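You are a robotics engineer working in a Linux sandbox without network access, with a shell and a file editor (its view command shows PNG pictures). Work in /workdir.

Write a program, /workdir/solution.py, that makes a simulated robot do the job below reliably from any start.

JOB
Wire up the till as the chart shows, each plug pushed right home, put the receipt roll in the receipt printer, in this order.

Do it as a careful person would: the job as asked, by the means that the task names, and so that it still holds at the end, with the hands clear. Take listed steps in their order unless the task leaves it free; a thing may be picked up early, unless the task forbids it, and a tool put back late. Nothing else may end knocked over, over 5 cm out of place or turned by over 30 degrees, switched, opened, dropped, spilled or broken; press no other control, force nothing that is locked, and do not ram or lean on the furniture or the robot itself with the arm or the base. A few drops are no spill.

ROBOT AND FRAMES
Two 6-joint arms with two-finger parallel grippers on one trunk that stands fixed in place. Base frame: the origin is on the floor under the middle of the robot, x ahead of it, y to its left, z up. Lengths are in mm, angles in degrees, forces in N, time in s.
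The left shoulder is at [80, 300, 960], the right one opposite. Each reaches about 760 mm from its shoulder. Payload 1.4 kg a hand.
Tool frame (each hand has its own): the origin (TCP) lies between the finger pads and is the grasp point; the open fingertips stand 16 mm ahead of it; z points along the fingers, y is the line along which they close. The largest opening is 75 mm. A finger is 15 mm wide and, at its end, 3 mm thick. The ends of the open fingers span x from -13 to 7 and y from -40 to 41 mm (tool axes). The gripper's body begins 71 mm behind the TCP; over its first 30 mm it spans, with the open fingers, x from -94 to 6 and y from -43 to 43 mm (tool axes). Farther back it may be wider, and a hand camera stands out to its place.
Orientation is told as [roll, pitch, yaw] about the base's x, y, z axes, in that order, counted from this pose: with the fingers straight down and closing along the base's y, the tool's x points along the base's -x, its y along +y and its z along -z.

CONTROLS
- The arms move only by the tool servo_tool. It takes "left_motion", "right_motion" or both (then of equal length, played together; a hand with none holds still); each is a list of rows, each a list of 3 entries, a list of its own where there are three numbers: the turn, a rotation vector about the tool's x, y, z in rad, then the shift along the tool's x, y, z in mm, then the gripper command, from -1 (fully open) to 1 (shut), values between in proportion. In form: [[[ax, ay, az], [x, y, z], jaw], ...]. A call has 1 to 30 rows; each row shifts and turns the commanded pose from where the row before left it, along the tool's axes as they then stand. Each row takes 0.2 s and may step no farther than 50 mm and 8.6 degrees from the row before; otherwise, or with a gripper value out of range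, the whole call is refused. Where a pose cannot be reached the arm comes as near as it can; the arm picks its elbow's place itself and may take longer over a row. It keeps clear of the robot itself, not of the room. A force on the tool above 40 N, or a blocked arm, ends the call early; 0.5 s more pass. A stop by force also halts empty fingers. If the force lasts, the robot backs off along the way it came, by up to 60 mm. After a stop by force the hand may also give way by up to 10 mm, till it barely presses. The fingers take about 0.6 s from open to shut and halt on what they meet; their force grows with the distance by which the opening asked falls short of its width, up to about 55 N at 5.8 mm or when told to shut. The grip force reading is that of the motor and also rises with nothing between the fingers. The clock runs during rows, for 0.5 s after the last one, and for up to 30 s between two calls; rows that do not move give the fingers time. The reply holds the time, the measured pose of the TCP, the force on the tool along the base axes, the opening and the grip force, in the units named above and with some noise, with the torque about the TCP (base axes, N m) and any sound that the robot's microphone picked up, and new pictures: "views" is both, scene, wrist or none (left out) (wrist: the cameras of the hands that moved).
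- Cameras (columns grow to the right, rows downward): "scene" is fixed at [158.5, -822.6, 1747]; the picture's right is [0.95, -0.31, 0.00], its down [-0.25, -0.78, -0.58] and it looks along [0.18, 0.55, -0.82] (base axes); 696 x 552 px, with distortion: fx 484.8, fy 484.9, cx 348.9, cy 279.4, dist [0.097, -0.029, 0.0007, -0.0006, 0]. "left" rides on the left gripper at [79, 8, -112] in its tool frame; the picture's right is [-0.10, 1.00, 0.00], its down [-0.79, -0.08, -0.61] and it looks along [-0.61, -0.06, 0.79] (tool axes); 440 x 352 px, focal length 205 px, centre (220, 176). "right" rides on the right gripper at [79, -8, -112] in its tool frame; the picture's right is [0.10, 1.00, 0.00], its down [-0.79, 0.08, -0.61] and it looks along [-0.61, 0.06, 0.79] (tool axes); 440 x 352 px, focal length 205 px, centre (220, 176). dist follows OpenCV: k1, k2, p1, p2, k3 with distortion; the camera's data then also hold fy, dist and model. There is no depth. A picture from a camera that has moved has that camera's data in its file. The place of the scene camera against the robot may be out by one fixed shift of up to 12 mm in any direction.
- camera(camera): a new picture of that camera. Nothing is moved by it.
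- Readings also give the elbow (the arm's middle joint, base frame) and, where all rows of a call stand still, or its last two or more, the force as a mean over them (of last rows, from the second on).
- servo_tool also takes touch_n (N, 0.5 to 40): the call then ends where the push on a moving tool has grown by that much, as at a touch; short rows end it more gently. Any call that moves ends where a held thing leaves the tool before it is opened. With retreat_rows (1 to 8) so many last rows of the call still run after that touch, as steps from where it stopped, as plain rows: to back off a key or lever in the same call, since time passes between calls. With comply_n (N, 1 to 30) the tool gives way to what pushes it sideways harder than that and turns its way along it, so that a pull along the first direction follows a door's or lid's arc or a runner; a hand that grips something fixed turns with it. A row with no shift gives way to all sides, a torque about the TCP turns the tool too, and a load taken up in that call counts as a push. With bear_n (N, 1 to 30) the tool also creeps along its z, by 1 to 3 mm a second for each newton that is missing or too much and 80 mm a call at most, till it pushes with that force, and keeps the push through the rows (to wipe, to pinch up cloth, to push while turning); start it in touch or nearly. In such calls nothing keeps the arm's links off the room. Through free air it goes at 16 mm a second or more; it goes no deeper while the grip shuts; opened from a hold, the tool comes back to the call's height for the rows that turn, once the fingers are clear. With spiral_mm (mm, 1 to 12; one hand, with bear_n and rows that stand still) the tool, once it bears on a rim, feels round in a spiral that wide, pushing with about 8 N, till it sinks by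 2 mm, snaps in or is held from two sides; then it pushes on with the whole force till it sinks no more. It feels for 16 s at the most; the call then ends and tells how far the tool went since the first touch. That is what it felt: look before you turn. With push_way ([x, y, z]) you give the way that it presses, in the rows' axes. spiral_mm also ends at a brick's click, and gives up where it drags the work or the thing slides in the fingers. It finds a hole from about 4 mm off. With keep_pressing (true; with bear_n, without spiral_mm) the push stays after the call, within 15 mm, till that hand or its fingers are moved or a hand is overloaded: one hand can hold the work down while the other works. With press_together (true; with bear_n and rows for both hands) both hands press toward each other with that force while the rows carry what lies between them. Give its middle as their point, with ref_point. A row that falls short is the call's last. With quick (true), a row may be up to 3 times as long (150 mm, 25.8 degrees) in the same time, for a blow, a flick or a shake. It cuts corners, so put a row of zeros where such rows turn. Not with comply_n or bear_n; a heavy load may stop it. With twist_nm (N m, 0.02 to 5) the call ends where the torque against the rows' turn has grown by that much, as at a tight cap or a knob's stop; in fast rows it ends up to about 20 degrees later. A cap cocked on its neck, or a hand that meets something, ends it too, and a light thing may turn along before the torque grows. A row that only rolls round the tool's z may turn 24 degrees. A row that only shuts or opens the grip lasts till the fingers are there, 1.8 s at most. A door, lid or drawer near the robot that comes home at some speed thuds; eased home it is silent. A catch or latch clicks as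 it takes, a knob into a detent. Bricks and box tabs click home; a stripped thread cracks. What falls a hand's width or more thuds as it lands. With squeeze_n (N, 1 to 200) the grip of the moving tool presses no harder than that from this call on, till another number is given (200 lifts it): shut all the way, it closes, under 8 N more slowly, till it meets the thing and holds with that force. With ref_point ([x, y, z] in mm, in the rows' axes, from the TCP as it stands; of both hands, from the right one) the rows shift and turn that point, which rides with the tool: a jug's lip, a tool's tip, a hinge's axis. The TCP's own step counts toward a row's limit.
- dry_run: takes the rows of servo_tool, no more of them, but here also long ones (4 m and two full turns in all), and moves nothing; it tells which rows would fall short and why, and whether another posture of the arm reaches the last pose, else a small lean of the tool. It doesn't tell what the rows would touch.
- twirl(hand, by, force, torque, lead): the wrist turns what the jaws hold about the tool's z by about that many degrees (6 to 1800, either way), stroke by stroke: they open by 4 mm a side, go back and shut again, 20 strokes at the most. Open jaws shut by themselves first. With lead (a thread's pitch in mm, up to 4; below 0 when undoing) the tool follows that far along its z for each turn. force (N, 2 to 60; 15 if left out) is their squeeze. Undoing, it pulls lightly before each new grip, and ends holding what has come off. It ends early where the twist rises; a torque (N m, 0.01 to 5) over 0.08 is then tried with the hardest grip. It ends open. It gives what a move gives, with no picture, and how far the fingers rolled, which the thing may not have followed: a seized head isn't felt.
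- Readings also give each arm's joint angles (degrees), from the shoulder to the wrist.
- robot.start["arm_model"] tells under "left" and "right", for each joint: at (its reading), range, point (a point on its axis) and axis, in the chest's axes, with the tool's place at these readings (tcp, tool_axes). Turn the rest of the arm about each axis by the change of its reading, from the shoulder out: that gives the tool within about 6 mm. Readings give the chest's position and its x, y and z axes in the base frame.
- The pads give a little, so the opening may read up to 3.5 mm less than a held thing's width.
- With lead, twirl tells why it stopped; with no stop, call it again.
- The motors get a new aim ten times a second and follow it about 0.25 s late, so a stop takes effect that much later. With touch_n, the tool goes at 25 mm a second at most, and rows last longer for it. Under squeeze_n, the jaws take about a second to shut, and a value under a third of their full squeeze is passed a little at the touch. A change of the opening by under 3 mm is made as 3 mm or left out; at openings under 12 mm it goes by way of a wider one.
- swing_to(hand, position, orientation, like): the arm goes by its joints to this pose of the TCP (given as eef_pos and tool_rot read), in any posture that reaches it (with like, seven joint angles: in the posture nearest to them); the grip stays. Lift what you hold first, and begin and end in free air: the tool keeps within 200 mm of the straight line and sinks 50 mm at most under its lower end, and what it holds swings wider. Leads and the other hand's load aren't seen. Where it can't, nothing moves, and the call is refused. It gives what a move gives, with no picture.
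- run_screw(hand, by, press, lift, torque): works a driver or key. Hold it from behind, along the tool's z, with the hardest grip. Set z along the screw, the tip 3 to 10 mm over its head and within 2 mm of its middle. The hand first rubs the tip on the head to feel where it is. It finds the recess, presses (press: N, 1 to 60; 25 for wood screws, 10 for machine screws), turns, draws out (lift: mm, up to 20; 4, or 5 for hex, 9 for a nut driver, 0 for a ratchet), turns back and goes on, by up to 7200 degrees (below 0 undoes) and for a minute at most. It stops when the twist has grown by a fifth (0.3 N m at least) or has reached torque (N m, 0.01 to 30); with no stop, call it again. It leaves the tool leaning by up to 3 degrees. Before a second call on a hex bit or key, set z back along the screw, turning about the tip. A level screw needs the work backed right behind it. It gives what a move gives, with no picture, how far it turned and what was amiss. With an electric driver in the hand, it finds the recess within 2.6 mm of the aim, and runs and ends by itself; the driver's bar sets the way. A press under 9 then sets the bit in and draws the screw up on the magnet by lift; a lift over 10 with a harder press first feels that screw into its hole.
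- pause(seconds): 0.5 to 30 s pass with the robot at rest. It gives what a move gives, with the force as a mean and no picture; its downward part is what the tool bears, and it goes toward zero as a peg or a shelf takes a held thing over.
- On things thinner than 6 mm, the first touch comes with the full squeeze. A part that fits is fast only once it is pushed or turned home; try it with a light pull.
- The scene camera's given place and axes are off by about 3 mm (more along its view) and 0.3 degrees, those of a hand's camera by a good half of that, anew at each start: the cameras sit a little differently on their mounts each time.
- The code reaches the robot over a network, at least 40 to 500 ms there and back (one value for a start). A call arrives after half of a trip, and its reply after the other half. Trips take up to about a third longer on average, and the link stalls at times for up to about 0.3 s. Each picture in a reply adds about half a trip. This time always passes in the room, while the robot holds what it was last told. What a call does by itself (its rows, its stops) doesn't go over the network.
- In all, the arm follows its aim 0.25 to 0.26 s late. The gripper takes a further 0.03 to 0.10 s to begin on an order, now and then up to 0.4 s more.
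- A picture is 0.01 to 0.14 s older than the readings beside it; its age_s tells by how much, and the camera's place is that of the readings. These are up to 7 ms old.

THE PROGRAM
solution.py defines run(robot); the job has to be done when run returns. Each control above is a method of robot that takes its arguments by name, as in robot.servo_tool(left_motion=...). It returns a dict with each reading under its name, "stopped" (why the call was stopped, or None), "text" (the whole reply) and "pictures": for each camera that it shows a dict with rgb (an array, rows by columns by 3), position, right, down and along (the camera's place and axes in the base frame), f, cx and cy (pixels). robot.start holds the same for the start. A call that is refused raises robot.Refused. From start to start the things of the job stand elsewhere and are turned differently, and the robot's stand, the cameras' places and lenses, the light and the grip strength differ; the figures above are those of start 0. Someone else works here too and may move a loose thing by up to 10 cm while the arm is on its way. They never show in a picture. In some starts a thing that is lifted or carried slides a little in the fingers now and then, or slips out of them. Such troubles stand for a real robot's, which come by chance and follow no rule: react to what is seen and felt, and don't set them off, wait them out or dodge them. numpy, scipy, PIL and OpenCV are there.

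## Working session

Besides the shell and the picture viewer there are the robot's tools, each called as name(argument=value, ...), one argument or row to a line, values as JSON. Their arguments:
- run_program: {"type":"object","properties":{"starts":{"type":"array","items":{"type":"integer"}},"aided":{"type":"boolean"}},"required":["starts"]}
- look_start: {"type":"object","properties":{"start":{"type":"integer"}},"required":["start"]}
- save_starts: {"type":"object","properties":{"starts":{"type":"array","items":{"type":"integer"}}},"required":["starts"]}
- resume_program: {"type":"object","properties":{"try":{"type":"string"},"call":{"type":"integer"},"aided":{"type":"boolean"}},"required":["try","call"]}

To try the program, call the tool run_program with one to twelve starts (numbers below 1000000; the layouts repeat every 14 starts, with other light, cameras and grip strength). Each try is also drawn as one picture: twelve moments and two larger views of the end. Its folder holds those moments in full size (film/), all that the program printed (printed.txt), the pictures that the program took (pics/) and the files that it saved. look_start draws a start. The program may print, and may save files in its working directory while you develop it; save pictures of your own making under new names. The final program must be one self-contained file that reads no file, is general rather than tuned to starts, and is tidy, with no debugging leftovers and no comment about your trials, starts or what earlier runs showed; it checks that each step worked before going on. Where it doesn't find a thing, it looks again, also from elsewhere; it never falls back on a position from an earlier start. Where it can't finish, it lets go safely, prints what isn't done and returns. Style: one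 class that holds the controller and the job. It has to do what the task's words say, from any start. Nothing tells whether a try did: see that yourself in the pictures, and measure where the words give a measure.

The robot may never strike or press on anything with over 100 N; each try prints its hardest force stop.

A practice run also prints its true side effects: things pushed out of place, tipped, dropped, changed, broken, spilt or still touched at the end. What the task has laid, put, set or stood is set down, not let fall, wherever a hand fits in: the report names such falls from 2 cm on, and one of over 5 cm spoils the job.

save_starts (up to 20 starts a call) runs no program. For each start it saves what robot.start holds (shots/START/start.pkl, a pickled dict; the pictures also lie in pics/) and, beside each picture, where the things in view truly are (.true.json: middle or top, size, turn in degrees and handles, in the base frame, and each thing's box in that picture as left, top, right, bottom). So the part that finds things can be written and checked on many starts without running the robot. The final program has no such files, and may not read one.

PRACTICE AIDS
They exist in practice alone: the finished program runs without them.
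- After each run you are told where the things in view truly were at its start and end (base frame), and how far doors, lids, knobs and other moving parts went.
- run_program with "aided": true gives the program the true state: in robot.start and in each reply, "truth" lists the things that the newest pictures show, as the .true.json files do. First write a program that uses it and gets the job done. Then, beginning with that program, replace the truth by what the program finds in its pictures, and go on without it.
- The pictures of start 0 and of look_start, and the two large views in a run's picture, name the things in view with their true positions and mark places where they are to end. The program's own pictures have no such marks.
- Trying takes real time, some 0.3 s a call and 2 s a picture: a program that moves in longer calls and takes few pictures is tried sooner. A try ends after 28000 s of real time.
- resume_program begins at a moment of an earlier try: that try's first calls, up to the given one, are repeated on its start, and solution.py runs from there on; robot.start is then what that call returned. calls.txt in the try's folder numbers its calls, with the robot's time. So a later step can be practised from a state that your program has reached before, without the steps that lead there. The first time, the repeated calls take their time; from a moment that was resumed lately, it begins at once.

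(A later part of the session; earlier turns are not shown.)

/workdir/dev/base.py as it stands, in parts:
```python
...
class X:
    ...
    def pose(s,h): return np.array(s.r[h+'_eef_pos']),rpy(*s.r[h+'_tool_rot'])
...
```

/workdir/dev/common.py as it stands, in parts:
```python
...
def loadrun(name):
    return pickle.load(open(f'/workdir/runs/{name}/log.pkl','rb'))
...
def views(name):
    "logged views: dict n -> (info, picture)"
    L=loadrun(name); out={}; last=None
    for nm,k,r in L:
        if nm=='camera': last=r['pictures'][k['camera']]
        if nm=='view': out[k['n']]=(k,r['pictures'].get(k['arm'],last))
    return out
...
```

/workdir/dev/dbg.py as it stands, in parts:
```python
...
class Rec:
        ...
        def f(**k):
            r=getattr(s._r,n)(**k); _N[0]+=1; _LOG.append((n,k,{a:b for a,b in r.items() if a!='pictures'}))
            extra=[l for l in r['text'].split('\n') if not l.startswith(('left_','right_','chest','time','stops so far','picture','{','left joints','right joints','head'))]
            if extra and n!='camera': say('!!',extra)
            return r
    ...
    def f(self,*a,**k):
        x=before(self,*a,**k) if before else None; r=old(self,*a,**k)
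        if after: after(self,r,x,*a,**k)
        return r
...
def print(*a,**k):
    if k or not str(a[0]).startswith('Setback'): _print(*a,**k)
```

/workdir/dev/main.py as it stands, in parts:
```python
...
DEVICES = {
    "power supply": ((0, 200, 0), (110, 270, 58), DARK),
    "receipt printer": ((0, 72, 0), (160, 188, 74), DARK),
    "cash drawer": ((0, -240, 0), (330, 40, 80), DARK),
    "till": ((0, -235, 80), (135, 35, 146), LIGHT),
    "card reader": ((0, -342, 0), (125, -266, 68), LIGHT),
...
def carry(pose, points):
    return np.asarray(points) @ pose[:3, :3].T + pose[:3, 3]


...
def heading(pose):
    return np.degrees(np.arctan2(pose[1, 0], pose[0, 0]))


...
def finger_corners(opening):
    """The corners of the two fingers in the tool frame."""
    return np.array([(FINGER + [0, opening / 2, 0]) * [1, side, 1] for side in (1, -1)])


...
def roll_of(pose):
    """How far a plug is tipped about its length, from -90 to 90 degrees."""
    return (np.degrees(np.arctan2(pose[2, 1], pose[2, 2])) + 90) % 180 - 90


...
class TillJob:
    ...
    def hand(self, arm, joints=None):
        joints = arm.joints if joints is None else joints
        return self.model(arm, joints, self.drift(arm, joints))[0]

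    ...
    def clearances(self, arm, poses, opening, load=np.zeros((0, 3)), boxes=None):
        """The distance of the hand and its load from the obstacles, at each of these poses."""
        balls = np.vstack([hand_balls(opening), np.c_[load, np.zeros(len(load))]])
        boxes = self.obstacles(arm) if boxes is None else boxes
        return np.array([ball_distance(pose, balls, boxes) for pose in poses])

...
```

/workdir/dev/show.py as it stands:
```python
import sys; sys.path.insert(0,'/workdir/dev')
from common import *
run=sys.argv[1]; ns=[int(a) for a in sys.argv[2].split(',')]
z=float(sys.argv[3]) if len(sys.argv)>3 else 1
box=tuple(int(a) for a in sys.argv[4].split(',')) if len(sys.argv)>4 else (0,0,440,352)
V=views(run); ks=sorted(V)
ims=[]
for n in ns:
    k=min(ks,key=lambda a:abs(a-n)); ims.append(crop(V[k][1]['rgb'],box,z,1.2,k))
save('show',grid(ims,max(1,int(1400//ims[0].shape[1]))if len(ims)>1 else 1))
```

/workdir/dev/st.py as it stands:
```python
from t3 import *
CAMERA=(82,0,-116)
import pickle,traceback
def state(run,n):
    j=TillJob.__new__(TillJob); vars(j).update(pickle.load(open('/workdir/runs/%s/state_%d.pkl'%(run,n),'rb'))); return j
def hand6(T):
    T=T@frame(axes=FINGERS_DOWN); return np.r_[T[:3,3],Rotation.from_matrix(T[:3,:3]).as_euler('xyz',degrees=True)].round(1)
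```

```bash
cd /workdir/dev; cat > h1.py <<'EOF'
from st import *
import sys
run,n=sys.argv[1],int(sys.argv[2]); j=state(run,n)
L=loadrun(run)
for k,d,r in L:
    if k=='drive' and n-7<=d['n']<=n:
        a=[x for x in j.arms if x.name==d['arm']][0]; h=j.hand(a,d['q']); w=[x[2][a.name+'_width'] for x in L if x[0]=='servo_tool'][d['n']-1] if 0 else None
        op=float(sys.argv[3]); F=carry(h,finger_corners(op)); tips=[f[f[:,2].argmin()].round(1).tolist() for f in F]
        print(d['n'],hand6(h),tips,'clear %.1f'%j.clearances(a,[h],op,boxes=np.array([b[:2] for b in DEVICES.values()]))[0])
EOF
OMP_NUM_THREADS=1 python h1.py 036_start209 33 28;  OMP_NUM_THREADS=1 python h1.py 036_start209 48 28; OMP_NUM_THREADS=1 python h1.py 036_start196 267 29; cd ..; OMP_NUM_THREADS=1 python dev/show.py 036_start209 24,28,38,41,45,53
```

```text
26 [ -32.3 -144.9   43.1   21.6  -33.2  -82.2] [[-14.3, -140.7, 32.1], [-42.0, -150.8, 22.5]] clear 10.0
27 [ -33.  -142.7   36.6   21.3  -32.4  -81.8] [[-15.2, -138.3, 25.5], [-42.9, -148.4, 16.0]] clear 10.8
28 [ -33.  -142.7   36.5   21.3  -32.4  -81.8] [[-15.2, -138.3, 25.4], [-42.9, -148.4, 15.9]] clear 10.8
29 [ -26.9 -148.8   32.4   22.6  -34.2  -82.6] [[-8.7, -144.7, 21.6], [-36.2, -155.0, 11.7]] clear 4.5
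30 [ -26.7 -150.    32.7   22.8  -34.7  -82.7] [[-8.6, -146.0, 21.9], [-36.0, -156.4, 12.0]] clear 4.3
31 [ -26.6 -147.2   26.7   22.7  -34.6  -82.6] [[-8.4, -143.1, 15.9], [-35.9, -153.6, 6.0]] clear 4.2
32 [ -25.3 -149.9   29.3   23.2  -35.4  -82.7] [[-7.1, -146.0, 18.6], [-34.5, -156.6, 8.7]] clear 2.9
33 [ -25.3 -149.8   29.1   23.1  -35.4  -82.7] [[-7.1, -145.9, 18.4], [-34.5, -156.5, 8.5]] clear 2.9
41 [-55.4 226.   91.6  26.7  -2.4 -71.7] [[-36.5, 231.9, 83.4], [-62.6, 222.7, 69.5]] clear 43.2
42 [-23.9 195.8  54.4  26.4  -2.1 -72.4] [[-4.9, 201.5, 46.1], [-31.2, 192.6, 32.3]] clear 2.4
43 [-26.  194.8  47.2  26.6  -1.7 -72.3] [[-7.0, 200.5, 38.9], [-33.3, 191.7, 25.0]] clear 4.5
44 [-25.6 195.   45.7  26.2  -1.1 -72.4] [[-6.7, 200.8, 37.2], [-33.1, 192.1, 23.6]] clear 4.1
45 [-25.8 194.9  45.5  26.2  -1.1 -72.4] [[-6.9, 200.7, 37.0], [-33.3, 192.0, 23.4]] clear 4.3
46 [-26.9 196.6  33.3  26.9   0.3 -71.4] [[-8.1, 202.9, 25.1], [-34.3, 194.2, 11.1]] clear 5.5
47 [-26.7 193.7  27.5  26.9  -0.3 -71.6] [[-7.8, 200.0, 19.3], [-34.0, 191.2, 5.2]] clear 5.3
48 [-26.5 193.6  27.4  26.9  -0.3 -71.6] [[-7.6, 199.9, 19.2], [-33.8, 191.1, 5.1]] clear 5.1
260 [ -23.  -456.6   45.4   18.5   -0.2  -89.4] [[-4.0, -456.5, 34.5], [-34.4, -456.8, 24.4]] clear 1.2
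261 [ -23.5 -456.6   43.5   18.2    0.   -89.5] [[-4.6, -456.5, 32.6], [-35.0, -456.7, 22.6]] clear 1.8
262 [ -23.6 -456.7   43.2   18.2    0.   -89.5] [[-4.7, -456.6, 32.3], [-35.1, -456.8, 22.3]] clear 1.9
263 [ -23.7 -458.2   31.5   18.6    0.1  -89.6] [[-4.8, -458.0, 20.7], [-35.1, -458.2, 10.4]] clear 1.9
264 [ -23.8 -458.7   31.3   19.     0.3  -89.6] [[-4.7, -458.5, 20.6], [-35.0, -458.7, 10.2]] clear 2.0
265 [ -23.7 -459.3   31.1   19.8    0.9  -89.7] [[-4.5, -459.1, 20.7], [-34.6, -459.0, 9.9]] clear 2.0
266 [ -26.1 -460.9   26.9   19.4    0.3  -89.8] [[-7.0, -460.8, 16.3], [-37.2, -460.9, 5.7]] clear 4.8
267 [ -26.  -461.    26.8   19.5    0.3  -89.8] [[-6.8, -460.9, 16.3], [-37.0, -460.9, 5.6]] clear 4.6
```

View /workdir/pics/show.png

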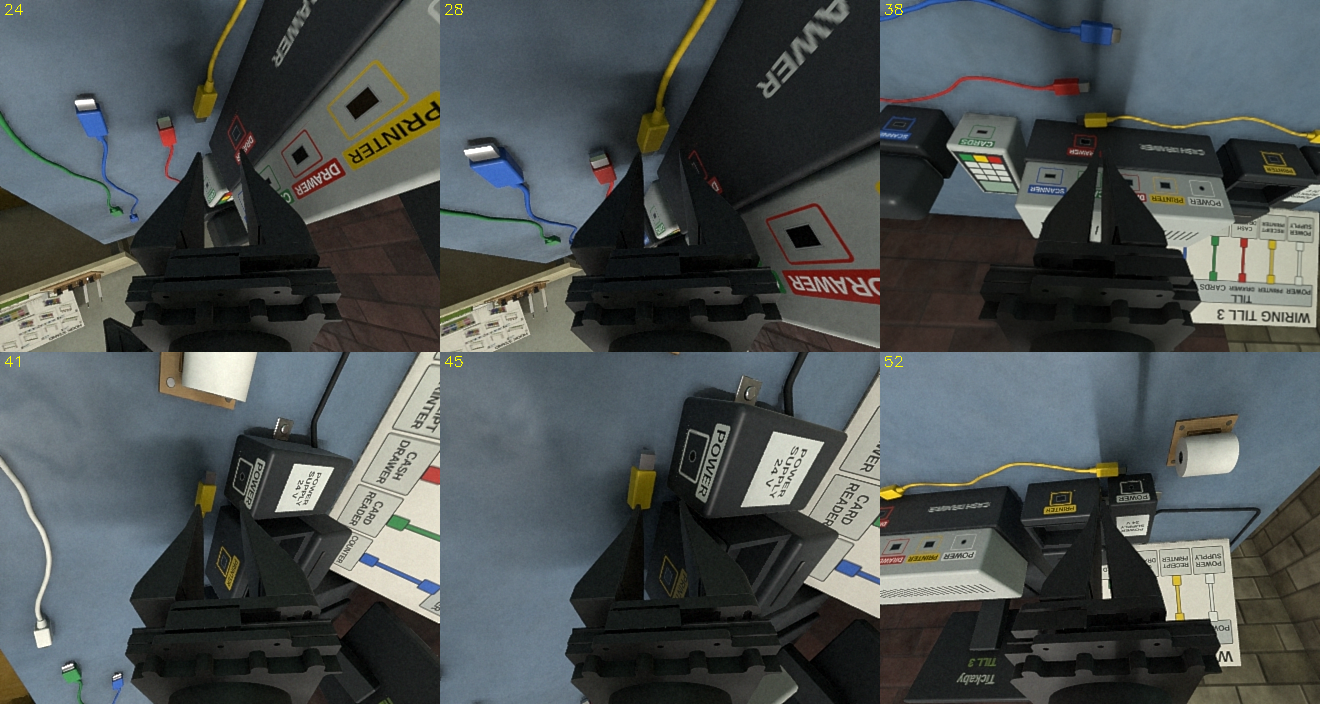

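```bash
cd /workdir/dev; cat > h2.py <<'EOF'
from st import *
for run,n,k,o in (('036_start209',33,'yellow',(-28,-147)),('036_start209',48,'yellow',(-26,204)),('036_start196',267,'blue',(-25,-455))):
    j=state(run,n); p=min((p for p in j.plugs if p.kind==k),key=lambda p:np.hypot(*(p.pose[:2,3]-o))); print(run,n,'est',p.pose[:3,3].round(1),round(heading(p.pose)),round(roll_of(p.pose)),'true',o)
    V=views(run)
    for m in sorted(V):
        if n-14<m<n:
            q=[x for x in V[m][0]['plugs'] if x[0]==k]
            if q: q=min(q,key=lambda x:np.hypot(*(x[1][:2,3]-o))); print('   before look',m,q[1][:3,3].round(1))
EOF
OMP_NUM_THREADS=1 python h2.py; grep -E "^ *(1[6-9][0-9]|2[0-9][0-9]|3[0-2][0-9]) " ../runs/036_start200/dbg.txt | grep -E "WORK|table|SETB|SHIFT|MISS|LAY|picked|aligned" | cut -c1-175 | head -48
```

```text
036_start209 33 est [ -27.1 -146.     7.1] -90 0 true (-28, -147)
   before look 21 [ -25.9 -146.9    6.1]
   before look 24 [ -26.8 -142.5    6.9]
   before look 28 [ -27.  -146.2    7.1]
036_start209 48 est [-24.9 199.3   8. ] 89 0 true (-26, 204)
   before look 38 [-22.6 204.3   5.6]
   before look 41 [-22.6 204.3   5.6]
   before look 45 [-25.2 199.1   8.1]
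036_start196 267 est [ -23.9 -456.3    4.9] -90 0 true (-25, -455)
   before look 256 [ -23.9 -455.2    5.9]
   before look 258 [ -24.4 -456.2    6.2]
   before look 262 [ -23.9 -456.3    5.2]
 163   table r(-203 -406 8 / -94)1.0 b(-106 -90 5 / 87)1.0 b(-117 -440 6 / -90)1.0 g(-182 -409 7 / -88)0.8 g(-192 -63 5 / 92)0.8? roll (-46 323 31 / -0)
 163 SHIFT (-153 -436 7 / -94) 0
 163 WORK till DRAWER : r red (-203 -406 8 / -94) (t20 l0 k0 r22 s0 u7.7)
 173   picked w 14.70 prior [7.8 0.0 -19.0 -0.0 -25.9 0.0]
 179   table r(-150 -420 8 / -91)1.0 b(-106 -90 5 / 87)0.9? b(-117 -440 6 / -90)0.9? g(-192 -63 5 / 92)0.7? roll (-46 323 31 / -0)
 179 WORK till DRAWER : r red (-150 -420 8 / -91) (t43 l0 k0 r22 s-3 u0)
 181 SETBACK till DRAWER : a red plug has moved [25.8, 38.4]
 181 WORK till DRAWER : r red (-154 -431 13 / -92) (t43 l0 k0 r22 s-3 u0)
 189   picked w 15.00 prior [7.1 0.0 -4.3 -0.0 -9.3 0.0]
 199   aligned [12.7 0.1 2.3]
 207 MISSED till DRAWER
 222   aligned [12.6 -1.0 2.0]
 230 MISSED till DRAWER
 235 SETBACK till DRAWER : a red plug did not go into the till DRAWER socket [25.8, 15.0]
 241   table r(-160 -377 8 / -68)0.9 b(-116 -439 6 / -91)0.9 b(-106 -90 5 / 87)0.8? g(-192 -63 5 / 92)0.6? roll (-46 323 31 / -0)
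 241 WORK till DRAWER : r red (-160 -377 8 / -68) (t43 l0 k0 r22 s-3 u0)
 243 SETBACK till DRAWER : a red plug has moved [25.8, 38.1]
 243 WORK till DRAWER : r red (-160 -387 14 / -74)P-11 (t43 l0 k0 r12 s-10 u0)
 245 SETBACK till DRAWER : a red plug lies tipped [25.8, 28.2]
 245 WORK till DRAWER : r red (-16 -160 40 / 0) (t48.5 l0 k0 r22 s-10 u0)
 254   picked w 15.00 prior [13.6 -0.0 -7.5 -0.1 1.9 0.1]
 258 LAY (-166 -394 7 / -70) [400, 0, -20, 20]
 269   aligned [2.3 -0.2 1.1]
 276   table r(-168 -404 8 / -77)1.0 b(-116 -440 6 / -90)1.0 b(-105 -89 5 / 93)1.0 g(-148 -402 5 / -62)0.9 g(-192 -63 5 / 92)0.6? roll (-46 323 31 / -0)
 276 WORK till DRAWER : r red (-168 -404 8 / -77) (t43 l0 k12 r22 s-10 u0)
 285 SETBACK till DRAWER : a red plug lies on another face than it seemed to [25.8, 12.9]
 287 SHIFT (-195 -408 7 / -137) 145.00
 287 WORK till DRAWER : r red (-167 -408 8 / -77)R90 (t0 l0 k160 r22 s0 u8.8)
 297   picked w 12.90 prior [11.0 0.0 -13.9 90.0 45.0 180.0]
 303   table r(-173 -395 6 / -85)1.0 b(-103 -88 5 / 92)1.0 b(-114 -440 5 / -94)0.8 g(-148 -402 5 / -62)0.8? g(-192 -63 5 / 92)0.5? roll (-46 323 31 / -0)
 303 WORK till DRAWER : r red (-173 -395 6 / -85) (t43 l0 k0 r22 s-3 u0)
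 305 SETBACK till DRAWER : a red plug lies tipped [25.8, 37.5]
 307   table g(-198 -78 6 / 78)1.0 r(-173 -398 9 / -86)R250.9 b(-103 -88 5 / 92)0.9 b(-114 -440 5 / -94)0.7 g(-148 -402 5 / -62)0.7? roll (-46 323 31 / -0)
 307 WORK card reader : r green (-198 -78 6 / 78) (t43 l0 k0 r22 s-3 u0)
 316   picked w 15.90 prior [7.5 0.0 -10.8 0.0 -4.1 -0.0]
 316 LAY (-135 -556 6 / -70) [421, 0, -40, 20]
 329   aligned [3.4 0.4 0.3]
```

```bash
cd /workdir; for d in runs/0{23,24,27,36}_*; do s=${d##*start}; echo "$((s%14)) $s $(grep ' END ' $d/dbg.txt | sed -E 's/.*\{//; s/\}//; s/till //g; s/receipt //; s/[:'"'"']//g')"; done | sort -n | awk '{l=$1; $1=""; a[l]=a[l] " |" $0} END{for(k in a) print k, a[k]}' | sort -n; sed -n '/^ 181 WORK/,/^ 207/p' runs/036_start200/dbg.txt | cut -c1-150; OMP_NUM_THREADS=1 python dev/show.py 036_start200 179,181,183,186,193,197
```

```text
0  | 154 PRINTER 6, yellow 1 | 168 printer 15 | 182 | 196 scanner 9, SCANNER 9
1  | 155 PRINTER 15, yellow 2 | 169 | 183 | 197 DRAWER 2, red 1
2  | 156 | 184 | 198
3  | 157 SCANNER 2 | 185 power supply 6 | 199 PRINTER 2, power supply 2, yellow 1, cash drawer 2, scanner 1
4  | 158 | 186 | 200 DRAWER 9, red 1
5  | 159 POWER 4 | 173 power supply 1 | 187 DRAWER 4, red 1 | 201
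6  | 160 printer 1, PRINTER 2, power supply 2, CARDS 1, green 1 | 188 printer 1, PRINTER 3 | 202 printer 1
7  | 161 PRINTER 3, SCANNER 1 | 175 | 189 scanner 3 | 203
8  | 162 PRINTER 8, yellow 1 | 176 PRINTER 2 | 190 PRINTER 3, yellow 1 | 204
10  | 164 DRAWER 1, CARDS 2 | 192 DRAWER 2, red 1 | 206
11  | 165 DRAWER 4 | 193 | 207
12  | 194
13  | 167 printer 3 | 181 | 209 printer 9, PRINTER 9, DRAWER 2, CARDS 2
 181 WORK till DRAWER : r red (-154 -431 13 / -92) (t43 l0 k0 r22 s-3 u0)
 183   look r marks 1 [-154.5 -403.6 87.4 -0.4 -43.1 -92.2] corr [0.9 1.1 -0.0]
 186   look r marks 0 [-152.3 -427.1 40.5 0.2 -43.3 -93.4] corr [-0.1 0.1 -0.1]
 189   picked w 15.00 prior [7.1 0.0 -4.3 -0.0 -9.3 0.0]
 191   look r marks 6 [-75.4 -104.6 84.3 -1.0 -37.1 0.3] corr [0.6 -2.0 -0.2] held 0.63 [6.4 -0.1 -1.9 0.1 -7.8 -0.2]
 193   look r marks 7 [-43.7 -99.2 103.8 -0.3 -39.3 0.4] corr [-0.1 1.8 0.0] held 0.63 [6.4 -0.2 -2.0 0.0 -7.8 -0.2]
 195   look r marks 7 [-37.4 -100.5 106.5 0.0 -39.3 0.3] corr [-0.2 -0.1 -0.1] held 0.65 [6.4 -0.2 -2.0 -0.1 -7.9 -0.2]
 199   aligned [12.7 0.1 2.3]
 200   press 8 [18.5 -0.5 -0.9]
 201   press 15 [19.6 -0.5 -1.2]
 202   press 21 [19.4 -0.6 -1.3]
 203   press 25 [19.3 -0.5 -1.5]
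 204 !! ['stopped in row 10 (right hand): the arm was blocked (hand on something outside); the commanded pose is now the measured one']
 204   press 28 [19.9 -1.0 -0.2]
 205 !! ['stopped in row 9 (right hand): the arm was blocked (hand on something outside); the commanded pose is now the measured one']
 205   press 29 [20.4 -0.9 0.9]
 206 !! ['stopped in row 9 (right hand): the arm was blocked (hand on something outside); the commanded pose is now the measured one']
 206   press 30 [20.7 -0.4 0.8]
 207 !! ['stopped in row 10 (right hand): the arm was blocked (hand on something outside); the commanded pose is now the measured one']
```

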